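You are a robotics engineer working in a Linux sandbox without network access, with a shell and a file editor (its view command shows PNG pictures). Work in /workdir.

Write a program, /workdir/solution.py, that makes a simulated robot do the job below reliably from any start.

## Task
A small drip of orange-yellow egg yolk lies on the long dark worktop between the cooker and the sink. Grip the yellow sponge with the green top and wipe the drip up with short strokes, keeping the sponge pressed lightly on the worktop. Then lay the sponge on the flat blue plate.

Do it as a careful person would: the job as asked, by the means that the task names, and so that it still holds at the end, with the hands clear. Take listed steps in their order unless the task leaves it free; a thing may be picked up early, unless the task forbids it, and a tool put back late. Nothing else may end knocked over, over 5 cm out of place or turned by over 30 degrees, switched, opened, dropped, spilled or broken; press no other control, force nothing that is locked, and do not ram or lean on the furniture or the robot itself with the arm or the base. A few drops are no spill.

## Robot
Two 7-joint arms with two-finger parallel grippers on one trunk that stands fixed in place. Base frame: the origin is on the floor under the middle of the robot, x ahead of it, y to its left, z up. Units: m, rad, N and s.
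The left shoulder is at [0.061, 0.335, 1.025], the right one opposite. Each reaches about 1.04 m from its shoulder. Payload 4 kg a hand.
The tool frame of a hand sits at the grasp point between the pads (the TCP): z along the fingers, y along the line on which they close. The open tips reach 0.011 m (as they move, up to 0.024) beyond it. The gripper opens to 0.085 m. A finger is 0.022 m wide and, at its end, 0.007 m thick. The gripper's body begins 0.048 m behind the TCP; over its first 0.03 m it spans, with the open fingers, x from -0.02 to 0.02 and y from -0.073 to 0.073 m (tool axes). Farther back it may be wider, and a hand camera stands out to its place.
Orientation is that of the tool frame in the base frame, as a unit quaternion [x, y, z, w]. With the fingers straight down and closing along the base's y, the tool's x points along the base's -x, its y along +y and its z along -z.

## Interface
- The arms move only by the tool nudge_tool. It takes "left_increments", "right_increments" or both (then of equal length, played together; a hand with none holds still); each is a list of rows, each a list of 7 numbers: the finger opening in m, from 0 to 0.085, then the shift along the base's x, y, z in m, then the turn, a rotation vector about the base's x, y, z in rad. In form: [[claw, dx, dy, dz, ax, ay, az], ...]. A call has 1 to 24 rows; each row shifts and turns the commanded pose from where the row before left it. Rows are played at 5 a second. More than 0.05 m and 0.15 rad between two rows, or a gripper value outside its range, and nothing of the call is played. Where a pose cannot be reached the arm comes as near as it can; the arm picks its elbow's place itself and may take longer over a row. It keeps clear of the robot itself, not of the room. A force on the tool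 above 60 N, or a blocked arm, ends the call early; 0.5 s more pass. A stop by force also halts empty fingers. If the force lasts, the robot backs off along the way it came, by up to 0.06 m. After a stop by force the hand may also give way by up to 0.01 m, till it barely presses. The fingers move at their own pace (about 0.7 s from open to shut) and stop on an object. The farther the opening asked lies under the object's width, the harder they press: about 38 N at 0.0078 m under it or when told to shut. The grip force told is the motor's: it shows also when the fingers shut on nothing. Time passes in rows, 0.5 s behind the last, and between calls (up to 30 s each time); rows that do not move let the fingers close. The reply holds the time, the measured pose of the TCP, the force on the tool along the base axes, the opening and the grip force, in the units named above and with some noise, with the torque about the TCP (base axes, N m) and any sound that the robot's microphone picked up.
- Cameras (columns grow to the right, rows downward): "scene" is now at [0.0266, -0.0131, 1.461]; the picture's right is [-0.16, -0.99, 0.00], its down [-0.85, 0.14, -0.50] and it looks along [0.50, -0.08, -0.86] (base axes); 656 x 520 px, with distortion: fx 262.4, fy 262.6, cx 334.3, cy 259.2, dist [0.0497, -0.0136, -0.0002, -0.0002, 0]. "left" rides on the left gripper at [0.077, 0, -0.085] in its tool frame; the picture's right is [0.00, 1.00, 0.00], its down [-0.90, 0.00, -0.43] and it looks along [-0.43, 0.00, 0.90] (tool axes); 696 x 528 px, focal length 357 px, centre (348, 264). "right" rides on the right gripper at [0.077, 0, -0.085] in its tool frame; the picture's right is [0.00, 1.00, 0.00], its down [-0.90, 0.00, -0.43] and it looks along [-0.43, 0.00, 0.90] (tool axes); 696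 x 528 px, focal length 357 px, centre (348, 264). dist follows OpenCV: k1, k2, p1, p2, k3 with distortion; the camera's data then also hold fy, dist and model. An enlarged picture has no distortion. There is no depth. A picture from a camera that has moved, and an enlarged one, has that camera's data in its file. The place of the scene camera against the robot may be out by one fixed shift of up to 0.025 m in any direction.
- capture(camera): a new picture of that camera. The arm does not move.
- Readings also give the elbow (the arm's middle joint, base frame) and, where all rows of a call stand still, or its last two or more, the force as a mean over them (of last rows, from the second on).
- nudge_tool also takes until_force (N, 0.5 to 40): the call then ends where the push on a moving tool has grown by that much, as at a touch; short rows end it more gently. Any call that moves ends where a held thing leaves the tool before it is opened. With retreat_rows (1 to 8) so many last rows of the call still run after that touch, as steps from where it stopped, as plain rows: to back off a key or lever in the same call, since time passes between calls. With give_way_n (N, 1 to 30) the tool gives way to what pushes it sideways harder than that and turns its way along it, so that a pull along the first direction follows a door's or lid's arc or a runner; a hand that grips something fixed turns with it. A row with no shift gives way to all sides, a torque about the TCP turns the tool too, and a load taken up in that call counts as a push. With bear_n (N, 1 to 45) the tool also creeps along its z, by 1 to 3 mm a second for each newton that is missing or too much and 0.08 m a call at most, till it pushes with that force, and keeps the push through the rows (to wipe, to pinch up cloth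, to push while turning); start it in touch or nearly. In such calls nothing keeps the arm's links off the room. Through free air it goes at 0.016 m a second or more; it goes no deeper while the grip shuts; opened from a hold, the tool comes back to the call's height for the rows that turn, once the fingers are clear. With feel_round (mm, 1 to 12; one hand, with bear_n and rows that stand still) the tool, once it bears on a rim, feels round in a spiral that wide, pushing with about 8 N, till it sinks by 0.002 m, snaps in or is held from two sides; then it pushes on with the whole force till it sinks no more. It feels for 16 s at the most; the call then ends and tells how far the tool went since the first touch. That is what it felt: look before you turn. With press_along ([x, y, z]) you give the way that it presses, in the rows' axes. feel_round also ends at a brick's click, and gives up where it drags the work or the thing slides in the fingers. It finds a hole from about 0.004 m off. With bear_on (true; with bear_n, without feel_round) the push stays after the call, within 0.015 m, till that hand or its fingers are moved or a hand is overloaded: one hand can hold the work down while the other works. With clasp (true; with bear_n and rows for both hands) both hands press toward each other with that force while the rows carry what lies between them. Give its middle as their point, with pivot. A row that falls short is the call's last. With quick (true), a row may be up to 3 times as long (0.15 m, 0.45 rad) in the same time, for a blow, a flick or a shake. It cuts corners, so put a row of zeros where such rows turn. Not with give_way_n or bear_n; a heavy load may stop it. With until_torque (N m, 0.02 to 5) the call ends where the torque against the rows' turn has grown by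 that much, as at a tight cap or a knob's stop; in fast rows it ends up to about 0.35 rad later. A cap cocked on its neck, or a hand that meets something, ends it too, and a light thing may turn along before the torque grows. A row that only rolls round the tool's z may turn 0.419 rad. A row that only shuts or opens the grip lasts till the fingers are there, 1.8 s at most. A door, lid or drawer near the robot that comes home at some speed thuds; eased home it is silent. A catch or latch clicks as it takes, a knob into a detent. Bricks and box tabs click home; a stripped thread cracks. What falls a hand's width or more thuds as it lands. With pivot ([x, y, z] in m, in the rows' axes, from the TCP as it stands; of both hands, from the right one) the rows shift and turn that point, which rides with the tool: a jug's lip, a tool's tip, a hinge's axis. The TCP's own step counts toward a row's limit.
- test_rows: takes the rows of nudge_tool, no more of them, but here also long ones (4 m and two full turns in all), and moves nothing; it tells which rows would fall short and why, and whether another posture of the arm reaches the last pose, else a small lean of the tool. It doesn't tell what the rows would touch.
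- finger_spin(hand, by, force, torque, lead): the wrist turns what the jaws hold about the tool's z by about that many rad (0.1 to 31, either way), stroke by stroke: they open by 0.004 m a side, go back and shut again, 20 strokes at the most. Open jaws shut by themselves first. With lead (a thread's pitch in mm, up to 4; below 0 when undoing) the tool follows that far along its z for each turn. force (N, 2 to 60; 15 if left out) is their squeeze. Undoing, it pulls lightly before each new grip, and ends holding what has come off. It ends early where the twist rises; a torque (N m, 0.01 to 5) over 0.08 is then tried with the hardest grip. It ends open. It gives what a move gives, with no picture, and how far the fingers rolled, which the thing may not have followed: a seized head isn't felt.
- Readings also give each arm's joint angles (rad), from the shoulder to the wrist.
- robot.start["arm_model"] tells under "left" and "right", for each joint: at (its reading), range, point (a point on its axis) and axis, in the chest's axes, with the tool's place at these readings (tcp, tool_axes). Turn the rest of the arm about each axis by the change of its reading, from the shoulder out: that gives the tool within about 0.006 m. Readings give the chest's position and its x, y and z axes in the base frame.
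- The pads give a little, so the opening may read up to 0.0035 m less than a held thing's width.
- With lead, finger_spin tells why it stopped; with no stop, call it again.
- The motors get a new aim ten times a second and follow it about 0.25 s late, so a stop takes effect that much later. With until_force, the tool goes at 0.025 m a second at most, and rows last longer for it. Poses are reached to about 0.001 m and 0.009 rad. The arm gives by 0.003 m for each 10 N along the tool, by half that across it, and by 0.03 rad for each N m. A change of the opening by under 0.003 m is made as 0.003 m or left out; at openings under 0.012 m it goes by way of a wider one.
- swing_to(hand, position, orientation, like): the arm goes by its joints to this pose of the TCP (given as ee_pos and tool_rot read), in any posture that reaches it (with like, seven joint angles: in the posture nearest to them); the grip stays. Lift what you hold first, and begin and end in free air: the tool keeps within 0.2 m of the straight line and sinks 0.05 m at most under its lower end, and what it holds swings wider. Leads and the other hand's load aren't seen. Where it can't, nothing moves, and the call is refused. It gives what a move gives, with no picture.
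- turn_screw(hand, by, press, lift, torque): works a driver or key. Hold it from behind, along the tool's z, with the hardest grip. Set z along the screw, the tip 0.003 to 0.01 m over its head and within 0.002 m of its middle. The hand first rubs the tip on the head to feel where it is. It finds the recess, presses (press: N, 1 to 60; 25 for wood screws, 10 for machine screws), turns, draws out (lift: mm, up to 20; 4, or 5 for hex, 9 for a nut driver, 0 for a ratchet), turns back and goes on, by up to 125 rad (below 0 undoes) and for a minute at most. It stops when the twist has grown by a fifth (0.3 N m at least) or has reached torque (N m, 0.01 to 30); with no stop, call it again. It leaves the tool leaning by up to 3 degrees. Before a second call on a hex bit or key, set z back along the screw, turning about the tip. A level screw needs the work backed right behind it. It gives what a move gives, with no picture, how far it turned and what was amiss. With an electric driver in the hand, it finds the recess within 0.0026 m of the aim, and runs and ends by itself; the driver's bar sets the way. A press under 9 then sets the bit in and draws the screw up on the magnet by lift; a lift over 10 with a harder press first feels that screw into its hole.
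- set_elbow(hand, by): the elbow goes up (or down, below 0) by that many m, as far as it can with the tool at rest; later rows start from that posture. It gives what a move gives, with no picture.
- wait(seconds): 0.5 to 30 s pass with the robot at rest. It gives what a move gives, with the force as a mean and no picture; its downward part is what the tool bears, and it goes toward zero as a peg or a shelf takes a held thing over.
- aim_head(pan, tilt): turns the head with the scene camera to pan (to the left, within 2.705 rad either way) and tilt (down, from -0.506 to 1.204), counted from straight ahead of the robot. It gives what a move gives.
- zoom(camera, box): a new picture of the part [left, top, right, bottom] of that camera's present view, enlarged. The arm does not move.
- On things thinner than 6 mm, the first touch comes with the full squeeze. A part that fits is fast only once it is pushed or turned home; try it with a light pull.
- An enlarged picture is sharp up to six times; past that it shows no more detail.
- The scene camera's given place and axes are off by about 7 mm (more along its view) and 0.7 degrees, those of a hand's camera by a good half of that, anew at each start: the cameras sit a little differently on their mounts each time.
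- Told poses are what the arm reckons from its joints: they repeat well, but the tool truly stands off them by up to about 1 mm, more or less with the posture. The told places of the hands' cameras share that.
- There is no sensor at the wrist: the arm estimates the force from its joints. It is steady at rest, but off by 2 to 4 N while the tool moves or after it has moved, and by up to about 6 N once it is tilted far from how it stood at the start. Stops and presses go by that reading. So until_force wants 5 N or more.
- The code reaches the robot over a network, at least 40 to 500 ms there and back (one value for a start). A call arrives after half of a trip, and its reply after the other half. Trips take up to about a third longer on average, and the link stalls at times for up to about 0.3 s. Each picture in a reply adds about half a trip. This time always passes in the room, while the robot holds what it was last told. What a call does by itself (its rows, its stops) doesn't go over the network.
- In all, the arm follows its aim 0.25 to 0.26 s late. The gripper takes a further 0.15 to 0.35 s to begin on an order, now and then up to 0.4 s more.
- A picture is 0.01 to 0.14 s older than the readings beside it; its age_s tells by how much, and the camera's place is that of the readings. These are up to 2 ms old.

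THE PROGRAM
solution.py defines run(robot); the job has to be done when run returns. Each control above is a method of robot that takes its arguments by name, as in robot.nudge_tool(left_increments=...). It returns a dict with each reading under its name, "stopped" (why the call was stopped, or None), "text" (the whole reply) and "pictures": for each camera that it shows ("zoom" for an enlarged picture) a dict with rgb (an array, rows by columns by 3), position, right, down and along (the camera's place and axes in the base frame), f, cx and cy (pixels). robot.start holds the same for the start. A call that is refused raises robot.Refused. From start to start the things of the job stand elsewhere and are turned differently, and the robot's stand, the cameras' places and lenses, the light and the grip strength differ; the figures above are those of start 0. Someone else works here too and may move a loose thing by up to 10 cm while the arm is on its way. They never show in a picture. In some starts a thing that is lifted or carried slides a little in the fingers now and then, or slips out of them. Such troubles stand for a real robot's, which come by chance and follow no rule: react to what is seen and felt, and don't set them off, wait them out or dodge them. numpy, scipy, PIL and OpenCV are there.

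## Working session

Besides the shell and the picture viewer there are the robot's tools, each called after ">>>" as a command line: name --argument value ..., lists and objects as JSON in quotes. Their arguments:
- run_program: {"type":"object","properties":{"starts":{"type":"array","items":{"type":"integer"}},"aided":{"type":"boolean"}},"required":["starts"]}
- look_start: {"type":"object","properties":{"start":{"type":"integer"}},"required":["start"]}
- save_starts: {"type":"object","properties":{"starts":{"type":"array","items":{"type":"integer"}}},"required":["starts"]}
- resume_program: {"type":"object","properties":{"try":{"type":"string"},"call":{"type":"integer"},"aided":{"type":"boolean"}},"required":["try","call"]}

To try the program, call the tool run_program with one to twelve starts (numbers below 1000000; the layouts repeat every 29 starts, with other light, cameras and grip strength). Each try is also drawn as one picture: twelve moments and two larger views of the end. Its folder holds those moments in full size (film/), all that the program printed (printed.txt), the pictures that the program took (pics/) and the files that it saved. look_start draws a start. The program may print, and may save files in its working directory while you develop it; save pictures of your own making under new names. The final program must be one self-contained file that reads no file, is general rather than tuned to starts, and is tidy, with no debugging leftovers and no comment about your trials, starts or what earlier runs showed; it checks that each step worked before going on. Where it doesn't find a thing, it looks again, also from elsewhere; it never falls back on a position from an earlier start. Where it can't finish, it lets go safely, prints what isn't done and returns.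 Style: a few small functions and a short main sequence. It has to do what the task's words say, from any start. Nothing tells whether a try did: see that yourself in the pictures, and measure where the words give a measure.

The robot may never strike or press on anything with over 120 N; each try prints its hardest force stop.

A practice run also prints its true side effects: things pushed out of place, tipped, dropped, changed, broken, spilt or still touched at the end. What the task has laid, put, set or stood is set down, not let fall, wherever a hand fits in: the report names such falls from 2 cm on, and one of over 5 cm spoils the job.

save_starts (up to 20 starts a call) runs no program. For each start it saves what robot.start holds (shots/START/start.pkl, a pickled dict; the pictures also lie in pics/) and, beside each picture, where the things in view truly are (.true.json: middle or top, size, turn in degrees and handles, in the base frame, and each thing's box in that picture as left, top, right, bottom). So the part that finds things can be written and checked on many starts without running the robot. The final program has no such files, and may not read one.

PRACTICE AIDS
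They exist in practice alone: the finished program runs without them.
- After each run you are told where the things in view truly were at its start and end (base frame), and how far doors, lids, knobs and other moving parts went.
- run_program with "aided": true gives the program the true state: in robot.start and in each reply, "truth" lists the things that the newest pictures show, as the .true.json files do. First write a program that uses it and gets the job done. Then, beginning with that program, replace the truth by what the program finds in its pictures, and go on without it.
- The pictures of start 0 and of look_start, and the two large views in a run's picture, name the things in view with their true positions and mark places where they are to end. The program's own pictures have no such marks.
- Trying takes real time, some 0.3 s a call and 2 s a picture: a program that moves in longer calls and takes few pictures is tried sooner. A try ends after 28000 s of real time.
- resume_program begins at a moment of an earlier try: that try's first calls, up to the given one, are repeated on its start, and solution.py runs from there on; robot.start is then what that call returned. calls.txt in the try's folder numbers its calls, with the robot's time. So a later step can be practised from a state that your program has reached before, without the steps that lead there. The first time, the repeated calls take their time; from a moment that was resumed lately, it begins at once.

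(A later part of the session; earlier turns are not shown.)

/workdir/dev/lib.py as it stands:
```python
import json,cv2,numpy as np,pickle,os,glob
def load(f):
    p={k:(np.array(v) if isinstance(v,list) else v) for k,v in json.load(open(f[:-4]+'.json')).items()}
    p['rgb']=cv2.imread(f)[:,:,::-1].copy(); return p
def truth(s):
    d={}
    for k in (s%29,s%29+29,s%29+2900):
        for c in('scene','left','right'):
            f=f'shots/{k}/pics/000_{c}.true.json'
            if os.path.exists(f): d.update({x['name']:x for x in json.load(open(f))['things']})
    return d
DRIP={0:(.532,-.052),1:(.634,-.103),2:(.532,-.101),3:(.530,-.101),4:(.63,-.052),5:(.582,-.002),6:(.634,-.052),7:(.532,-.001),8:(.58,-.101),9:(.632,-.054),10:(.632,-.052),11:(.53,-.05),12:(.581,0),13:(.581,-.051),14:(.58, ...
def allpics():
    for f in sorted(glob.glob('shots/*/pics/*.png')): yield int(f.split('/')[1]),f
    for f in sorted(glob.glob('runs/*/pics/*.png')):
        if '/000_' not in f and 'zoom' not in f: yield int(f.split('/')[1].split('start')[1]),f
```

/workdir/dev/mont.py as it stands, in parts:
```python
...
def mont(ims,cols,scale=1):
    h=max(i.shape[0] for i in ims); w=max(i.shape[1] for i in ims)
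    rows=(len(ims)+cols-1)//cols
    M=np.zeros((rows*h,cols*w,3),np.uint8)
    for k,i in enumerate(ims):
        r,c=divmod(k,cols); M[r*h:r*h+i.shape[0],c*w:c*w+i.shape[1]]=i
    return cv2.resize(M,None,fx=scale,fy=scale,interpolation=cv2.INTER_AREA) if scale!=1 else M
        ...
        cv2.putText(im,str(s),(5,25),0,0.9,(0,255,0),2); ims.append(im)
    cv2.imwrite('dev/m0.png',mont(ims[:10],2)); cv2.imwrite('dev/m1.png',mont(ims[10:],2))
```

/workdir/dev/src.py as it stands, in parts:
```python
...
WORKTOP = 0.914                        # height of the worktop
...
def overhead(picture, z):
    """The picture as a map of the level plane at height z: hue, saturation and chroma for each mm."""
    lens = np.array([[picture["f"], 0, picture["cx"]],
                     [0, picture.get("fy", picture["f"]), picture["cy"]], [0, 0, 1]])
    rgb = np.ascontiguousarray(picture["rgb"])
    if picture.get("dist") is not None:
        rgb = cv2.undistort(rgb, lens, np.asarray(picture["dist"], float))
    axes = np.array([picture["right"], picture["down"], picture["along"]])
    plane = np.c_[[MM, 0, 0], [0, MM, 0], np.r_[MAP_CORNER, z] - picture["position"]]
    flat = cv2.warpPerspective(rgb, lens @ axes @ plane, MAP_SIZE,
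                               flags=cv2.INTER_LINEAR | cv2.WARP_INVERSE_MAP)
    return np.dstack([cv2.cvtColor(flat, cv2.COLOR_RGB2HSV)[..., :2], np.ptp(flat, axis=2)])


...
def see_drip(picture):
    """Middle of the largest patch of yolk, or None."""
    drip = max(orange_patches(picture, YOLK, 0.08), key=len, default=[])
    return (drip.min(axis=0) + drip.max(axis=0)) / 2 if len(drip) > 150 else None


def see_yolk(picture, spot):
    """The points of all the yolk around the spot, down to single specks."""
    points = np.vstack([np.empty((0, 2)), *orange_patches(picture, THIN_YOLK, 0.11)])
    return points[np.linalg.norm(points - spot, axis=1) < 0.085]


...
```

>>> run_program --starts '[1,10,18,5,8,15]'

```text
start 1: the program ran to its end; ended at 173 s after 74 calls; force stops 0; side effects: none; picture: runs/006_start1/film.png
truly, at the start (base frame, m): sponge middle [0.657, -0.3, 0.93]; side plate middle [0.603, 0.292, 0.924], turned -179.0 degrees; drawer cabinet top drawer middle [0.698, 0.249, 0.782], slid to 0.0 (shut 0.0, open 0.4); bread slice middle [0.837, 0.067, 0.938]
truly, at the end (base frame, m): sponge middle [0.606, 0.292, 0.936]; side plate middle [0.603, 0.292, 0.924], turned -179.0 degrees; front right burner knob middle [0.6, 0.618, 0.901], turned to 0.0 degrees (shut 0.0, open 300.0); rear right burner knob middle [0.6, 0.707, 0.901], turned to 0.0 degrees (shut 0.0, open 300.0); oven dial middle [0.589, 0.815, 0.899], turned to 0.0 degrees (shut 0.0, open 280.0)
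truly, parts that move: drawer cabinet top drawer slides from 0 (shut) to 400 (open) mm: 0 at the start, 0 to 0 on the way, 0 at the end; front right burner knob turns from 0 (shut) to 300 (open) degrees: 0 at the start, 0 to 0 on the way, 0 at the end; rear right burner knob turns from 0 (shut) to 300 (open) degrees: 0 at the start, 0 to 0 on the way, 0 at the end; oven dial turns from 0 (shut) to 280 (open) degrees: 0 at the start, 0 to 0 on the way, 0 at the end; cane syrup bottle flip lid turns from 0 (shut) to 150 (open) degrees: -0 at the start, -0 to -0 on the way, -0 at the end; wide cabinet drawer slides from 0 (shut) to 400 (open) mm: 0 at the start, 0 to 0 on the way, 0 at the end; dial turns from 0 (shut) to 355 (open) degrees: 0 at the start, 0 to 0 on the way, 0 at the end; drawer cabinet middle drawer slides from 0 (shut) to 400 (open) mm: 0 at the start, 0 to 0 on the way, 0 at the end
] 
         capture {'camera': 'left'} look<pick_up
  135.8 l go<pick_up p[0.627, -0.0954, 0.9907] F[-1.0, -0.9, 0.6] w0.0852 g0.1 j[0.5, 0.8, -0.7, 1.0, 1.0, 1.2, -1.3] 
         capture {'camera': 'left'} look<pick_up
  140.0 l lower<pick_up p[0.6273, -0.0948, 0.947] F[-0.1, 0.0, 0.3] w0.0852 g0.1 j[0.5, 0.9, -0.7, 1.1, 1.0, 1.1, -1.3] 
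         capture {'camera': 'left'} look<pick_up
  143.1 l grip<pick_up p[0.6271, -0.0957, 0.9493] F[0.1, -0.5, 2.3] w0.0484 g5.5 j[0.5, 0.9, -0.7, 1.1, 1.0, 1.1, -1.3] 
  145.5 l go<rise<pick_up p[0.6273, -0.0949, 0.989] F[0.9, -1.3, -1.6] w0.0484 g3.9 j[0.5, 0.9, -0.7, 1.0, 1.0, 1.2, -1.3] 
         capture {'camera': 'left'} look<pick_up
  148.6 l go<inspect<wipe_up p[0.5904, 0.0196, 0.9909] F[0.8, 0.0, -1.7] w0.0488 g4.2 j[0.3, 0.6, -0.7, 1.5, 1.0, 1.0, -1.3] 
         capture {'camera': 'left'} look<inspect<wipe_up
  151.3 l go<inspect<wipe_up p[0.5206, -0.095, 0.9909] F[0.3, 0.7, -1.0] w0.0488 g4.1 j[0.6, 0.7, -0.7, 1.4, 1.0, 1.2, -1.5] 
         capture {'camera': 'left'} look<inspect<wipe_up
  155.8 l go<lay_on_plate p[0.5747, 0.3075, 0.9913] F[1.4, 0.4, -1.6] w0.0488 g4.0 j[-0.7, 0.4, -1.0, 1.9, 0.7, 0.6, -0.6] 
         capture {'camera': 'left'} look<lay_on_plate
  157.8 l go<lay_on_plate p[0.5984, 0.2926, 0.9904] F[-1.3, 1.2, -0.1] w0.0488 g4.2 j[-0.6, 0.4, -0.9, 1.8, 0.8, 0.6, -0.7] 
         capture {'camera': 'left'} look<lay_on_plate
  159.8 l go<touch_down<lay_on_plate p[0.5974, 0.2922, 0.9915] F[-0.8, 0.6, -0.9] w0.0488 g4.5 j[-0.6, 0.4, -0.9, 1.8, 0.8, 0.6, -0.7] 
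  161.0 l go<touch_down<lay_on_plate p[0.5986, 0.293, 0.976] F[-1.8, 0.4, -0.8] w0.0488 g4.4 j[-0.6, 0.5, -0.9, 1.9, 0.8, 0.6, -0.7] 
  163.6 l lower<touch_down<lay_on_plate p[0.5995, 0.2927, 0.9556] F[-1.5, 0.7, 0.3] w0.0484 g5.0 j[-0.5, 0.5, -0.8, 1.9, 0.9, 0.5, -0.8] stopped in row 8 (left hand): the force on the tool changed by as much as w
  165.6 l grip<lay_on_plate p[0.5983, 0.293, 0.954] F[-0.9, -0.3, -0.8] w0.0852 g0.0 j[-0.5, 0.5, -0.8, 1.9, 0.9, 0.5, -0.8] 
  167.1 l go<rise<lay_on_plate p[0.5983, 0.2931, 1.0014] F[0.2, 1.5, -0.7] w0.0852 g0.1 j[-0.6, 0.4, -0.9, 1.8, 0.7, 0.6, -0.6] 
  168.6 l go<lay_on_plate p[0.5582, 0.2948, 1.0559] F[-1.6, 1.3, -1.9] w0.0852 g0.0 j[-0.8, 0.3, -1.1, 1.8, 0.5, 0.7, -0.5] 
         capture {'camera': 'left'} look<lay_on_plate
  172.8 l go<park<let_go p[0.3997, 0.5506, 1.1264] F[0.1, 0.3, -1.1] w0.0852 g0.2 j[-1.5, -0.2, -0.7, 1.8, -0.3, 0.9, 0.3] 
The drip is wiped up.
The sponge lies on the plate.

start 10: the program ran to its end; ended at 77 s after 40 calls; force stops 0; side effects: none; picture: runs/006_start10/film.png
truly, at the start (base frame, m): sponge middle [0.615, -0.219, 0.93]; side plate middle [0.585, 0.365, 0.924], turned -85.0 degrees
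truly, at the end (base frame, m): sponge middle [0.583, 0.366, 0.936]; side plate middle [0.585, 0.365, 0.924], turned -85.0 degrees; front right burner knob middle [0.6, 0.668, 0.901], turned to 0.0 degrees (shut 0.0, open 300.0); rear right burner knob middle [0.6, 0.757, 0.901], turned to 0.0 degrees (shut 0.0, open 300.0); oven dial middle [0.589, 0.865, 0.899], turned to 0.0 degrees (shut 0.0, open 280.0)
truly, parts that move: front right burner knob turns from 0 (shut) to 300 (open) degrees: 0 at the start, 0 to 0 on the way, 0 at the end; rear right burner knob turns from 0 (shut) to 300 (open) degrees: 0 at the start, 0 to 0 on the way, 0 at the end; oven dial turns from 0 (shut) to 280 (open) degrees: 0 at the start, 0 to 0 on the way, 0 at the end; cane syrup bottle flip lid turns from 0 (shut) to 150 (open) degrees: -0 at the start, -0 to -0 on the way, -0 at the end; drawer cabinet top drawer slides from 0 (shut) to 400 (open) mm: 0 at the start, 0 to 0 on the way, 0 at the end; wide cabinet drawer slides from 0 (shut) to 400 (open) mm: 0 at the start, 0 to 0 on the way, 0 at the end; dial turns from 0 (shut) to 355 (open) degrees: 0 at the start, 0 to 0 on the way, 0 at the end; drawer cabinet middle drawer slides from 0 (shut) to 400 (open) mm: 0 at the start, 0 to 0 on the way, 0 at the end
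83 g5.8 j[0.4, 0.8, -0.6, 1.3, 1.0, 1.0, -1.3] stopped in row 10 (left hand): the force on the tool changed by as much as 
   40.6 l scrub<wipe_up p[0.6206, -0.0508, 0.9462] F[-4.4, -0.4, 4.9] w0.0489 g5.4 j[0.5, 0.8, -0.6, 1.3, 1.0, 1.0, -1.3] 
   44.8 l scrub<wipe_up p[0.621, -0.0508, 0.9452] F[-3.6, -1.2, 6.2] w0.0489 g5.5 j[0.5, 0.8, -0.6, 1.3, 1.0, 1.0, -1.3] 
   49.1 l scrub<wipe_up p[0.6205, -0.0369, 0.9449] F[-1.4, 1.4, 6.2] w0.0489 g5.6 j[0.4, 0.8, -0.6, 1.3, 1.0, 1.0, -1.3] 
   53.3 l scrub<wipe_up p[0.6209, -0.065, 0.9448] F[-3.1, -0.1, 5.7] w0.0489 g6.6 j[0.5, 0.8, -0.6, 1.3, 1.0, 1.0, -1.3] 
   57.5 l scrub<wipe_up p[0.6212, -0.0512, 0.9449] F[-3.7, -0.5, 6.0] w0.0489 g5.7 j[0.5, 0.8, -0.6, 1.3, 1.0, 1.0, -1.3] 
   58.5 l go<rise<scrub<wipe_up p[0.6215, -0.0499, 0.9881] F[-1.0, 0.5, 1.4] w0.0483 g4.5 j[0.4, 0.7, -0.6, 1.2, 0.9, 1.1, -1.2] 
   60.1 l go<inspect<wipe_up p[0.5896, 0.0687, 0.9914] F[-0.6, 0.2, 0.7] w0.0483 g4.8 j[0.2, 0.5, -0.7, 1.6, 0.9, 0.9, -1.2] 
         capture {'camera': 'left'} look<inspect<wipe_up
   62.1 l go<inspect<wipe_up p[0.5193, -0.047, 0.9907] F[-0.9, 0.1, 0.5] w0.0483 g4.7 j[0.5, 0.6, -0.6, 1.5, 0.9, 1.0, -1.4] 
         capture {'camera': 'left'} look<inspect<wipe_up
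   66.0 l go<lay_on_plate p[0.5814, 0.3727, 0.9904] F[-2.9, -1.5, 0.9] w0.0483 g4.6 j[-0.7, 0.4, -0.8, 1.9, 0.6, 0.5, -0.5] 
         capture {'camera': 'left'} look<lay_on_plate
   67.1 l go<touch_down<lay_on_plate p[0.5767, 0.3646, 0.9914] F[-0.5, -0.1, 2.1] w0.0483 g4.6 j[-0.7, 0.3, -0.8, 1.9, 0.6, 0.5, -0.5] 
   68.0 l go<touch_down<lay_on_plate p[0.5763, 0.3652, 0.976] F[0.6, -1.2, 3.5] w0.0483 g4.5 j[-0.6, 0.4, -0.7, 1.9, 0.6, 0.5, -0.5] 
   70.4 l lower<touch_down<lay_on_plate p[0.5769, 0.3648, 0.9522] F[-0.1, 0.2, 4.2] w0.0489 g5.5 j[-0.6, 0.4, -0.6, 2.0, 0.7, 0.4, -0.6] stopped in row 9 (left hand): the force on the tool changed by as much as w
   72.2 l grip<lay_on_plate p[0.5763, 0.3651, 0.9507] F[-1.1, -0.8, 0.7] w0.0853 g0.1 j[-0.6, 0.4, -0.6, 2.0, 0.7, 0.4, -0.6] 
   73.3 l go<rise<lay_on_plate p[0.5757, 0.3654, 1.0016] F[-1.8, 1.6, 1.5] w0.0853 g0.1 j[-0.7, 0.3, -0.8, 1.9, 0.5, 0.6, -0.5] 
   74.6 l go<lay_on_plate p[0.537, 0.3627, 1.056] F[-0.7, 0.7, 0.6] w0.0853 g0.0 j[-0.9, 0.2, -0.9, 1.9, 0.3, 0.7, -0.2] 
         capture {'camera': 'left'} look<lay_on_plate
   77.3 l go<park<let_go p[0.4, 0.5492, 1.1257] F[-0.2, -0.4, -0.5] w0.0853 g0.1 j[-1.3, -0.2, -0.6, 1.9, -0.2, 0.9, 0.2] 
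The drip is wiped up.
The sponge lies on the plate.

start 18: the program ran to its end; ended at 81 s after 43 calls; force stops 0; side effects: none; picture: runs/006_start18/film.png
truly, at the start (base frame, m): sponge middle [0.634, -0.195, 0.93]; side plate middle [0.603, 0.144, 0.924], turned 6.0 degrees
truly, at the end (base frame, m): sponge middle [0.6, 0.142, 0.936]; side plate middle [0.603, 0.144, 0.924], turned 6.0 degrees; front right burner knob middle [0.6, 0.668, 0.901], turned to 0.0 degrees (shut 0.0, open 300.0); rear right burner knob middle [0.6, 0.757, 0.901], turned to 0.0 degrees (shut 0.0, open 300.0); oven dial middle [0.589, 0.865, 0.899], turned to 0.0 degrees (shut 0.0, open 280.0)
truly, parts that move: front right burner knob turns from 0 (shut) to 300 (open) degrees: 0 at the start, 0 to 0 on the way, 0 at the end; rear right burner knob turns from 0 (shut) to 300 (open) degrees: 0 at the start, 0 to 0 on the way, 0 at the end; oven dial turns from 0 (shut) to 280 (open) degrees: 0 at the start, 0 to 0 on the way, 0 at the end; cane syrup bottle flip lid turns from 0 (shut) to 150 (open) degrees: -0 at the start, -0 to -0 on the way, -0 at the end; drawer cabinet top drawer slides from 0 (shut) to 400 (open) mm: 0 at the start, 0 to 0 on the way, 0 at the end; wide cabinet drawer slides from 0 (shut) to 400 (open) mm: 0 at the start, 0 to 0 on the way, 0 at the end; dial turns from 0 (shut) to 355 (open) degrees: 0 at the start, 0 to 0 on the way, 0 at the end; drawer cabinet middle drawer slides from 0 (shut) to 400 (open) mm: 0 at the start, 0 to 0 on the way, 0 at the end
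 1.1, 3.5] w0.0492 g5.5 j[0.4, 0.6, -0.3, 1.6, 0.7, 0.7, -1.1] 
   46.8 r scrub<wipe_up p[0.6177, -0.053, 0.9472] F[-4.9, -0.5, 1.5] w0.0492 g5.7 j[0.4, 0.6, -0.3, 1.6, 0.7, 0.7, -1.1] 
   50.9 r scrub<wipe_up p[0.6177, -0.038, 0.9451] F[-6.4, 0.0, 5.3] w0.0495 g5.7 j[0.5, 0.6, -0.3, 1.5, 0.7, 0.7, -1.1] 
   55.1 r scrub<wipe_up p[0.6176, -0.0668, 0.946] F[-6.0, -0.4, 2.5] w0.0492 g5.5 j[0.4, 0.6, -0.3, 1.6, 0.7, 0.7, -1.1] 
   59.2 r scrub<wipe_up p[0.6174, -0.0523, 0.9447] F[-4.3, 1.3, 4.3] w0.0495 g5.4 j[0.4, 0.6, -0.3, 1.6, 0.7, 0.7, -1.1] 
   60.9 r go<rise<scrub<wipe_up p[0.6191, -0.0525, 0.9889] F[-1.0, -0.1, -2.1] w0.0488 g4.0 j[0.4, 0.5, -0.3, 1.5, 0.6, 0.8, -1.0] 
   62.3 r go<inspect<wipe_up p[0.5833, -0.1666, 0.9909] F[-4.0, 0.8, 1.5] w0.0488 g3.5 j[0.2, 0.4, -0.3, 1.8, 0.6, 0.6, -0.9] 
         capture {'camera': 'right'} look<inspect<wipe_up
   64.0 r go<inspect<wipe_up p[0.5148, -0.0513, 0.9915] F[-1.4, -0.5, -1.3] w0.0488 g4.7 j[0.5, 0.4, -0.3, 1.8, 0.7, 0.8, -1.2] 
         capture {'camera': 'right'} look<inspect<wipe_up
   66.4 r go<lay_on_plate p[0.5774, 0.1499, 0.99] F[-2.3, -0.9, -1.6] w0.0488 g4.4 j[0.4, 0.7, -0.7, 1.2, 0.6, 0.8, -0.4] 
         capture {'camera': 'right'} look<lay_on_plate
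   67.6 r go<lay_on_plate p[0.5935, 0.1352, 0.9916] F[0.0, 0.3, 0.0] w0.0488 g4.4 j[0.4, 0.7, -0.7, 1.2, 0.6, 0.8, -0.4] 
         capture {'camera': 'right'} look<lay_on_plate
   68.5 r go<touch_down<lay_on_plate p[0.5935, 0.1342, 0.991] F[-2.7, 2.1, -1.8] w0.0488 g4.6 j[0.4, 0.7, -0.7, 1.2, 0.6, 0.8, -0.3] 
   69.3 r go<touch_down<lay_on_plate p[0.5926, 0.1361, 0.976] F[-3.4, -0.9, -1.4] w0.0488 g4.4 j[0.4, 0.8, -0.7, 1.3, 0.6, 0.8, -0.4] 
   71.4 r lower<touch_down<lay_on_plate p[0.5937, 0.1357, 0.9556] F[-1.1, 0.8, 1.8] w0.0492 g4.8 j[0.4, 0.8, -0.6, 1.3, 0.7, 0.7, -0.4] stopped in row 8 (right hand): the force on the tool changed by as much as 
   73.2 r grip<lay_on_plate p[0.5936, 0.1355, 0.955] F[-2.4, 0.9, 0.9] w0.0851 g0.1 j[0.4, 0.8, -0.6, 1.3, 0.7, 0.7, -0.4] 
   74.1 r go<rise<lay_on_plate p[0.5932, 0.1352, 1.0016] F[-1.6, -0.2, -0.3] w0.0851 g0.0 j[0.4, 0.7, -0.7, 1.2, 0.6, 0.8, -0.3] 
   75.4 r go<lay_on_plate p[0.5646, 0.1068, 1.0555] F[-1.1, 0.3, 0.5] w0.0851 g0.1 j[0.3, 0.6, -0.7, 1.3, 0.6, 0.9, -0.3] 
         capture {'camera': 'right'} look<lay_on_plate
   80.8 r go<park<let_go p[0.3988, -0.5504, 1.1269] F[-1.8, 0.3, 0.6] w0.0851 g0.1 j[-0.6, -0.1, -0.0, 1.9, -0.0, 0.9, 0.0] 
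The drip is wiped up.
The sponge lies on the plate.

start 5: the program ran to its end; ended at 92 s after 44 calls; force stops 0; side effects: none; picture: runs/006_start5/film.png
truly, at the start (base frame, m): sponge middle [0.46, -0.023, 0.93]; side plate middle [0.55, 0.27, 0.924], turned -90.0 degrees
truly, at the end (base frame, m): sponge middle [0.547, 0.265, 0.936]; side plate middle [0.55, 0.27, 0.924], turned -90.0 degrees; front right burner knob middle [0.55, 0.718, 0.901], turned to 0.0 degrees (shut 0.0, open 300.0); rear right burner knob middle [0.55, 0.807, 0.901], turned to 0.0 degrees (shut 0.0, open 300.0); mug middle [0.77, -0.45, 0.961], turned -120.0 degrees; mug middle [0.8, -0.57, 0.961], turned -145.0 degrees
truly, parts that move: wide cabinet drawer slides from 0 (shut) to 400 (open) mm: 0 at the start, 0 to 0 on the way, 0 at the end; front right burner knob turns from 0 (shut) to 300 (open) degrees: 0 at the start, 0 to 0 on the way, 0 at the end; rear right burner knob turns from 0 (shut) to 300 (open) degrees: 0 at the start, 0 to 0 on the way, 0 at the end; cane syrup bottle flip lid turns from 0 (shut) to 150 (open) degrees: -0 at the start, -0 to -0 on the way, -0 at the end; drawer cabinet top drawer slides from 0 (shut) to 400 (open) mm: 0 at the start, 0 to 0 on the way, 0 at the end; drawer cabinet middle drawer slides from 0 (shut) to 400 (open) mm: 0 at the start, 0 to 0 on the way, 0 at the end
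0, 3.1] w0.0489 g6.2 j[0.7, 0.6, -0.1, 1.6, 0.6, 0.7, -1.2] 
   56.0 r scrub<wipe_up p[0.5731, 0.0104, 0.9452] F[-3.0, 0.4, 4.5] w0.0489 g6.3 j[0.7, 0.6, -0.1, 1.6, 0.6, 0.7, -1.2] 
   60.3 r scrub<wipe_up p[0.5732, -0.0174, 0.9454] F[-2.1, -0.8, 4.7] w0.0489 g6.5 j[0.6, 0.5, -0.1, 1.6, 0.7, 0.7, -1.2] 
   64.7 r scrub<wipe_up p[0.5733, -0.0043, 0.9459] F[-3.1, -0.4, 4.4] w0.0489 g5.4 j[0.7, 0.6, -0.1, 1.6, 0.6, 0.7, -1.2] 
   66.1 r go<rise<scrub<wipe_up p[0.574, -0.0044, 0.988] F[-0.1, 0.3, 0.5] w0.0483 g4.1 j[0.6, 0.5, -0.1, 1.5, 0.6, 0.8, -1.1] 
   67.8 r go<inspect<wipe_up p[0.5422, -0.1161, 0.9916] F[1.0, 0.2, -0.4] w0.0483 g4.7 j[0.5, 0.3, -0.1, 1.8, 0.6, 0.6, -1.0] 
         capture {'camera': 'right'} look<inspect<wipe_up
   70.0 r go<inspect<wipe_up p[0.4717, 0.0011, 0.9911] F[1.1, -0.8, -0.2] w0.0483 g4.3 j[0.8, 0.4, -0.2, 1.7, 0.7, 0.8, -1.4] 
         capture {'camera': 'right'} look<inspect<wipe_up
   73.1 r go<lay_on_plate p[0.5399, 0.2369, 0.9909] F[0.2, -0.8, -0.6] w0.0483 g4.4 j[0.6, 0.8, -0.6, 1.1, 0.5, 0.9, -0.3] 
         capture {'camera': 'right'} look<lay_on_plate
   74.8 r go<lay_on_plate p[0.5445, 0.2622, 0.9908] F[0.6, -1.6, -0.4] w0.0483 g4.1 j[0.7, 0.9, -0.5, 1.0, 0.6, 0.9, -0.3] 
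         capture {'camera': 'right'} look<lay_on_plate
   76.4 r go<touch_down<lay_on_plate p[0.5453, 0.262, 0.9916] F[0.8, -0.9, -0.2] w0.0483 g4.2 j[0.7, 0.9, -0.5, 0.9, 0.6, 0.9, -0.3] 
   77.4 r go<touch_down<lay_on_plate p[0.5452, 0.2635, 0.9767] F[0.7, -1.1, 0.6] w0.0483 g4.4 j[0.7, 0.9, -0.6, 1.0, 0.6, 0.9, -0.3] 
   79.9 r lower<touch_down<lay_on_plate p[0.5455, 0.2633, 0.9547] F[0.0, -2.8, 1.4] w0.0489 g5.1 j[0.7, 0.9, -0.5, 1.0, 0.6, 0.8, -0.3] stopped in row 9 (right hand): the force on the tool changed by as much as 
   81.8 r grip<lay_on_plate p[0.5454, 0.2628, 0.9536] F[0.3, -2.7, -0.7] w0.0853 g0.0 j[0.7, 0.9, -0.5, 1.0, 0.6, 0.8, -0.3] 
   83.0 r go<rise<lay_on_plate p[0.5446, 0.2629, 1.0005] F[0.9, -2.4, -2.1] w0.0853 g0.0 j[0.7, 0.9, -0.6, 0.9, 0.6, 1.0, -0.3] 
   84.5 r go<lay_on_plate p[0.5201, 0.2321, 1.057] F[0.3, -1.8, -0.7] w0.0853 g0.0 j[0.6, 0.7, -0.6, 1.0, 0.5, 1.0, -0.3] 
         capture {'camera': 'right'} look<lay_on_plate
   90.6 r go<park<let_go p[0.4141, -0.4644, 1.1186] F[-0.1, 0.7, -0.2] w0.0853 g0.1 j[-0.2, -0.2, 0.1, 1.9, 0.1, 0.9, -0.2] 
   92.0 r go<park<let_go p[0.4007, -0.5514, 1.1264] F[-0.5, -0.5, -1.0] w0.0853 g0.0 j[-0.2, -0.2, 0.3, 1.9, 0.1, 0.9, -0.1] 
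The drip is wiped up.
The sponge lies on the plate.

start 8: the program ran to its end; ended at 329 s after 182 calls; force stops 0; side effects: none; picture: runs/006_start8/film.png
truly, at the start (base frame, m): sponge middle [0.56, -0.4, 0.93]; side plate middle [0.551, 0.335, 0.924], turned -174.0 degrees; egg middle [0.762, -0.288, 0.94], turned 101.0 degrees
truly, at the end (base frame, m): sponge middle [0.583, -0.097, 0.93]; side plate middle [0.551, 0.335, 0.924], turned -174.0 degrees; front right burner knob middle [0.55, 0.618, 0.901], turned to 0.0 degrees (shut 0.0, open 300.0); rear right burner knob middle [0.55, 0.707, 0.901], turned to 0.0 degrees (shut 0.0, open 300.0); oven dial middle [0.539, 0.815, 0.899], turned to 0.0 degrees (shut 0.0, open 280.0); mug middle [0.77, -0.55, 0.961], turned -120.0 degrees; wide cabinet drawer middle [0.644, -0.453, 0.781], slid to 0.0 (shut 0.0, open 0.4)
truly, parts that move: wide cabinet drawer slides from 0 (shut) to 400 (open) mm: 0 at the start, 0 to 0 on the way, 0 at the end; front right burner knob turns from 0 (shut) to 300 (open) degrees: 0 at the start, 0 to 0 on the way, 0 at the end; rear right burner knob turns from 0 (shut) to 300 (open) degrees: 0 at the start, 0 to 0 on the way, 0 at the end; oven dial turns from 0 (shut) to 280 (open) degrees: 0 at the start, 0 to 0 on the way, 0 at the end; cane syrup bottle flip lid turns from 0 (shut) to 150 (open) degrees: -0 at the start, -0 to -0 on the way, -0 at the end; dial turns from 0 (shut) to 355 (open) degrees: 0 at the start, 0 to 0 on the way, 0 at the end; drawer cabinet top drawer slides from 0 (shut) to 400 (open) mm: 0 at the start, 0 to 0 on the way, 0 at the end; drawer cabinet middle drawer slides from 0 (shut) to 400 (open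) mm: 0 at the start, 0 to 0 on the way, 0 at the end
, 0.1] 
  292.3 r go<park<let_go p[0.3995, -0.5504, 1.1265] F[1.2, -1.4, -0.3] w0.0852 g0.1 j[-1.7, -0.2, -0.9, 1.8, -0.4, 1.0, 0.4] 
         capture {'camera': 'scene'} views<survey
  297.3 r go<pick_up p[0.5444, -0.0958, 1.0568] F[1.6, -1.9, 1.0] w0.0852 g0.0 j[-1.7, -0.6, -1.6, 1.6, -0.7, 1.0, 0.2] 
         capture {'camera': 'right'} look<pick_up
  298.8 r go<pick_up p[0.5835, -0.0939, 0.9912] F[0.5, 0.1, 0.3] w0.0852 g0.1 j[-1.8, -0.7, -1.8, 1.7, -0.9, 0.8, 0.2] 
         capture {'camera': 'right'} look<pick_up
  302.0 r lower<pick_up p[0.5833, -0.0944, 0.9453] F[1.1, 0.8, 0.3] w0.0852 g0.1 j[-1.9, -0.8, -1.9, 1.7, -1.0, 0.7, 0.3] 
         capture {'camera': 'right'} look<pick_up
  304.7 r grip<pick_up p[0.5835, -0.0938, 0.9482] F[-0.5, -0.3, 3.2] w0.0467 g5.2 j[-1.9, -0.8, -1.9, 1.7, -1.0, 0.7, 0.3] 
  305.7 r go<rise<pick_up p[0.5835, -0.0937, 0.9885] F[1.1, -1.7, -0.7] w0.0464 g4.4 j[-1.8, -0.8, -1.8, 1.7, -0.9, 0.8, 0.2] 
         capture {'camera': 'right'} look<pick_up
  308.2 r go<inspect<wipe_up p[0.5416, -0.212, 0.9907] F[2.4, -1.1, -1.6] w0.0464 g4.8 j[-1.9, -0.5, -1.7, 1.9, -0.9, 0.7, 0.5] 
         capture {'camera': 'right'} look<inspect<wipe_up
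  310.1 r go<inspect<wipe_up p[0.4708, -0.0969, 0.9914] F[1.3, -0.8, -0.4] w0.0464 g4.9 j[-1.4, -0.7, -1.6, 1.9, -0.8, 0.8, 0.2] 
         capture {'camera': 'right'} look<inspect<wipe_up
  313.9 r go<lay_on_plate p[0.5127, 0.309, 0.9914] F[-1.0, -1.3, -1.6] w0.0464 g4.1 j[-1.9, -1.0, -2.1, 0.8, -1.0, 1.1, 0.4] 
         capture {'camera': 'right'} look<lay_on_plate
Taking the job up again: the plate is beyond this hand's reach
  317.6 r go<let_go p[0.5807, -0.0969, 0.9914] F[0.4, 2.3, 0.6] w0.0464 g4.1 j[-1.8, -0.8, -1.8, 1.7, -0.9, 0.8, 0.2] 
  321.1 r lower<let_go p[0.5817, -0.0972, 0.9484] F[0.9, 1.2, 1.5] w0.0467 g6.2 j[-1.9, -0.8, -1.8, 1.7, -1.0, 0.7, 0.3] stopped in row 14 (right hand): the force on the tool changed by as much as
  322.9 r grip<let_go p[0.5808, -0.0962, 0.9476] F[0.8, 0.3, -1.9] w0.0852 g0.1 j[-1.9, -0.8, -1.8, 1.7, -1.0, 0.8, 0.3] 
  323.9 r go<rise<park<let_go p[0.5806, -0.0966, 1.0008] F[2.5, 0.9, 0.1] w0.0852 g0.0 j[-1.8, -0.8, -1.7, 1.6, -0.9, 0.9, 0.2] 
  325.2 r go<park<let_go p[0.5406, -0.0966, 1.0559] F[1.1, -0.4, -1.3] w0.0852 g0.1 j[-1.7, -0.7, -1.6, 1.6, -0.8, 1.0, 0.1] 
  329.1 r go<park<let_go p[0.3995, -0.5501, 1.1266] F[1.7, 0.3, -0.1] w0.0852 g0.1 j[-1.7, -0.2, -0.8, 1.8, -0.4, 1.0, 0.4] 
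The drip is wiped up.
Not done: the sponge is not on the plate.

start 15: the program ran to its end; ended at 89 s after 44 calls; force stops 0; side effects: none; picture: runs/006_start15/film.png
truly, at the start (base frame, m): sponge middle [0.575, -0.367, 0.93]; side plate middle [0.54, 0.31, 0.924], turned 5.0 degrees; egg middle [0.762, -0.238, 0.94], turned 101.0 degrees; pasta bowl middle [0.79, -0.23, 0.936], turned -90.0 degrees; egg middle [0.808, -0.199, 0.94], turned -128.0 degrees; egg middle [0.807, -0.249, 0.94], turned -110.0 degrees; bread slice middle [0.788, -0.016, 0.938]
truly, at the end (base frame, m): sponge middle [0.539, 0.31, 0.936]; side plate middle [0.54, 0.31, 0.924], turned 5.0 degrees; front right burner knob middle [0.55, 0.668, 0.901], turned to 0.0 degrees (shut 0.0, open 300.0); rear right burner knob middle [0.55, 0.757, 0.901], turned to 0.0 degrees (shut 0.0, open 300.0); oven dial middle [0.539, 0.865, 0.899], turned to 0.0 degrees (shut 0.0, open 280.0); mug middle [0.77, -0.5, 0.961], turned -120.0 degrees; mug middle [0.8, -0.62, 0.961], turned -145.0 degrees; wide cabinet drawer middle [0.644, -0.403, 0.781], slid to 0.0 (shut 0.0, open 0.4)
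truly, parts that move: wide cabinet drawer slides from 0 (shut) to 400 (open) mm: 0 at the start, 0 to 0 on the way, 0 at the end; front right burner knob turns from 0 (shut) to 300 (open) degrees: 0 at the start, 0 to 0 on the way, 0 at the end; rear right burner knob turns from 0 (shut) to 300 (open) degrees: 0 at the start, 0 to 0 on the way, 0 at the end; oven dial turns from 0 (shut) to 280 (open) degrees: 0 at the start, 0 to 0 on the way, 0 at the end; dial turns from 0 (shut) to 355 (open) degrees: 0 at the start, 0 to 0 on the way, 0 at the end; drawer cabinet top drawer slides from 0 (shut) to 400 (open) mm: 0 at the start, 0 to 0 on the way, 0 at the end; cane syrup bottle flip lid turns from 0 (shut) to 150 (open) degrees: -0 at the start, -0 to -0 on the way, -0 at the end; drawer cabinet middle drawer slides from 0 (shut) to 400 (open) mm: 0 at the start, 0 to 0 on the way, 0 at the end
4, 1.8] w0.0474 g5.4 j[0.4, 0.5, -0.4, 1.7, 0.9, 0.7, -1.3] 
   53.5 r scrub<wipe_up p[0.5728, -0.035, 0.9498] F[-3.2, -1.0, 3.1] w0.0474 g5.4 j[0.4, 0.6, -0.4, 1.6, 0.9, 0.8, -1.3] 
   57.9 r scrub<wipe_up p[0.5725, -0.063, 0.9491] F[-4.9, 0.5, 4.1] w0.0477 g5.8 j[0.3, 0.5, -0.4, 1.7, 0.9, 0.7, -1.3] 
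   62.2 r scrub<wipe_up p[0.5725, -0.0487, 0.9492] F[-3.0, -1.8, 4.6] w0.0477 g5.7 j[0.4, 0.5, -0.4, 1.7, 0.9, 0.7, -1.3] 
   63.4 r go<rise<scrub<wipe_up p[0.5732, -0.0492, 0.99] F[-2.3, -1.2, -0.4] w0.0474 g4.4 j[0.3, 0.5, -0.5, 1.6, 0.8, 0.8, -1.2] 
   65.1 r go<inspect<wipe_up p[0.5377, -0.168, 0.9913] F[0.9, 0.1, 0.4] w0.0474 g3.7 j[0.1, 0.3, -0.5, 1.9, 0.7, 0.6, -1.0] 
         capture {'camera': 'right'} look<inspect<wipe_up
   67.2 r go<inspect<wipe_up p[0.4687, -0.0527, 0.991] F[0.9, -0.3, 1.4] w0.0474 g3.1 j[0.4, 0.3, -0.5, 1.9, 0.8, 0.8, -1.4] 
         capture {'camera': 'right'} look<inspect<wipe_up
   70.8 r go<lay_on_plate p[0.4974, 0.2843, 0.9901] F[-0.6, -1.3, 0.6] w0.0474 g4.1 j[0.6, 0.9, -0.8, 1.0, 0.8, 1.0, -0.4] 
         capture {'camera': 'right'} look<lay_on_plate
   72.3 r go<lay_on_plate p[0.536, 0.3064, 0.9911] F[-0.8, -1.5, 2.0] w0.0474 g4.0 j[0.7, 1.0, -0.8, 0.8, 0.8, 1.1, -0.3] 
         capture {'camera': 'right'} look<lay_on_plate
   73.7 r go<touch_down<lay_on_plate p[0.5371, 0.3056, 0.9909] F[-1.2, -1.5, 1.2] w0.0474 g4.2 j[0.7, 1.0, -0.8, 0.8, 0.8, 1.1, -0.3] 
   74.5 r go<touch_down<lay_on_plate p[0.5359, 0.3057, 0.9768] F[-0.8, -1.2, 1.6] w0.0474 g4.0 j[0.7, 1.0, -0.8, 0.8, 0.8, 1.0, -0.3] 
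   76.9 r lower<touch_down<lay_on_plate p[0.5362, 0.3062, 0.9568] F[-0.7, -1.0, 1.9] w0.0474 g5.0 j[0.7, 1.0, -0.8, 0.8, 0.8, 1.0, -0.3] stopped in row 8 (right hand): the force on the tool changed by as much as 
   78.6 r grip<lay_on_plate p[0.5364, 0.3053, 0.9559] F[-1.5, -0.6, 0.6] w0.0851 g0.1 j[0.7, 1.0, -0.8, 0.8, 0.8, 1.0, -0.3] 
   79.7 r go<rise<lay_on_plate p[0.5352, 0.3052, 1.0007] F[0.3, -2.8, -0.2] w0.0851 g0.1 j[0.7, 1.0, -0.8, 0.7, 0.8, 1.1, -0.3] 
   81.0 r go<lay_on_plate p[0.5133, 0.2733, 1.0555] F[-1.2, -1.0, 1.5] w0.0851 g0.0 j[0.6, 0.9, -0.8, 0.8, 0.8, 1.1, -0.3] 
         capture {'camera': 'right'} look<lay_on_plate
   86.9 r go<park<let_go p[0.418, -0.4324, 1.1159] F[-1.4, 1.5, 0.9] w0.0851 g0.1 j[-0.5, -0.2, -0.2, 2.0, -0.0, 0.9, -0.0] 
   88.5 r go<park<let_go p[0.4016, -0.5502, 1.1257] F[-0.6, 0.9, -0.6] w0.0851 g0.0 j[-0.6, -0.1, 0.0, 1.9, -0.0, 0.9, 0.0] 
The drip is wiped up.
The sponge lies on the plate.
```

```bash
cd /workdir; cat > dev/clean.py <<'E'
"""clean.py RUN: the drip's spot, from above, before wiping and in the last two inspections of each try."""
import sys,re
from lib import *
from mont import mont
import src
from src import *
def rgbmap(p,c,r=75):
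    lens=np.array([[p['f'],0,p['cx']],[0,p['f'],p['cy']],[0,0,1]]); ax=np.array([p['right'],p['down'],p['along']]); k=0.0007
    pl=np.c_[[0,-k,0],[-k,0,0],np.r_[c+r*.001,WORKTOP]-p['position']]
    return cv2.warpPerspective(p['rgb'],lens@ax@pl,(int(2*r*.001/k),)*2,flags=cv2.INTER_LINEAR|cv2.WARP_INVERSE_MAP)[:,:,::-1].copy()
ims=[]
for d in sorted(glob.glob(f'runs/{sys.argv[1]}_*'),key=lambda d:int(d.split('start')[1])):
    s=int(d.split('start')[1]); P=[load(f) for f in sorted(glob.glob(d+'/pics/*.png')) if '/000_' not in f and 'scene' not in f]
    first=next(p for p in P if see_drip(p) is not None); c=see_drip(first)
    near=lambda p,o: abs(p['position'][0]-c[0]-o[0])<.015 and abs(abs(p['position'][1]-c[1])-o[1])<.015 and abs(p['right'][0])<.05 and p['position'][2]<1.12
    a=[p for p in P if near(p,(-.016,.115))]; b=[p for p in P if near(p,(-.086,0))]
    row=[rgbmap(p,c) for p in (first,a[-1] if a else first,b[-1] if b else first)]
    row=[np.clip(r*1.3,0,255).astype('u1') for r in row]
    cv2.putText(row[0],str(s),(3,18),0,.6,(0,255,0),2); ims+=row
    print(s,'spot',c.round(3),'inspections',len(a),'yolk px',[len(see_yolk(p,c)) for p in a],[len(see_yolk(p,c)) for p in b])
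cv2.imwrite('dev/m0.png',mont(ims,6))
E
python3 dev/clean.py 006
```

```text
1 spot [ 0.631 -0.096] inspections 4 yolk px [1653, 6, 0, 0] [0, 0]
5 spot [0.582 0.   ] inspections 2 yolk px [1543, 0] [0]
8 spot [ 0.581 -0.097] inspections 9 yolk px [1682, 5, 0, 0, 0, 0, 0, 0, 0] [0, 0, 0, 0, 0, 0, 0]
10 spot [ 0.63  -0.047] inspections 2 yolk px [1585, 0] [0]
15 spot [ 0.578 -0.053] inspections 2 yolk px [1776, 0] [0]
18 spot [ 0.624 -0.052] inspections 2 yolk px [1567, 0] [0]
```

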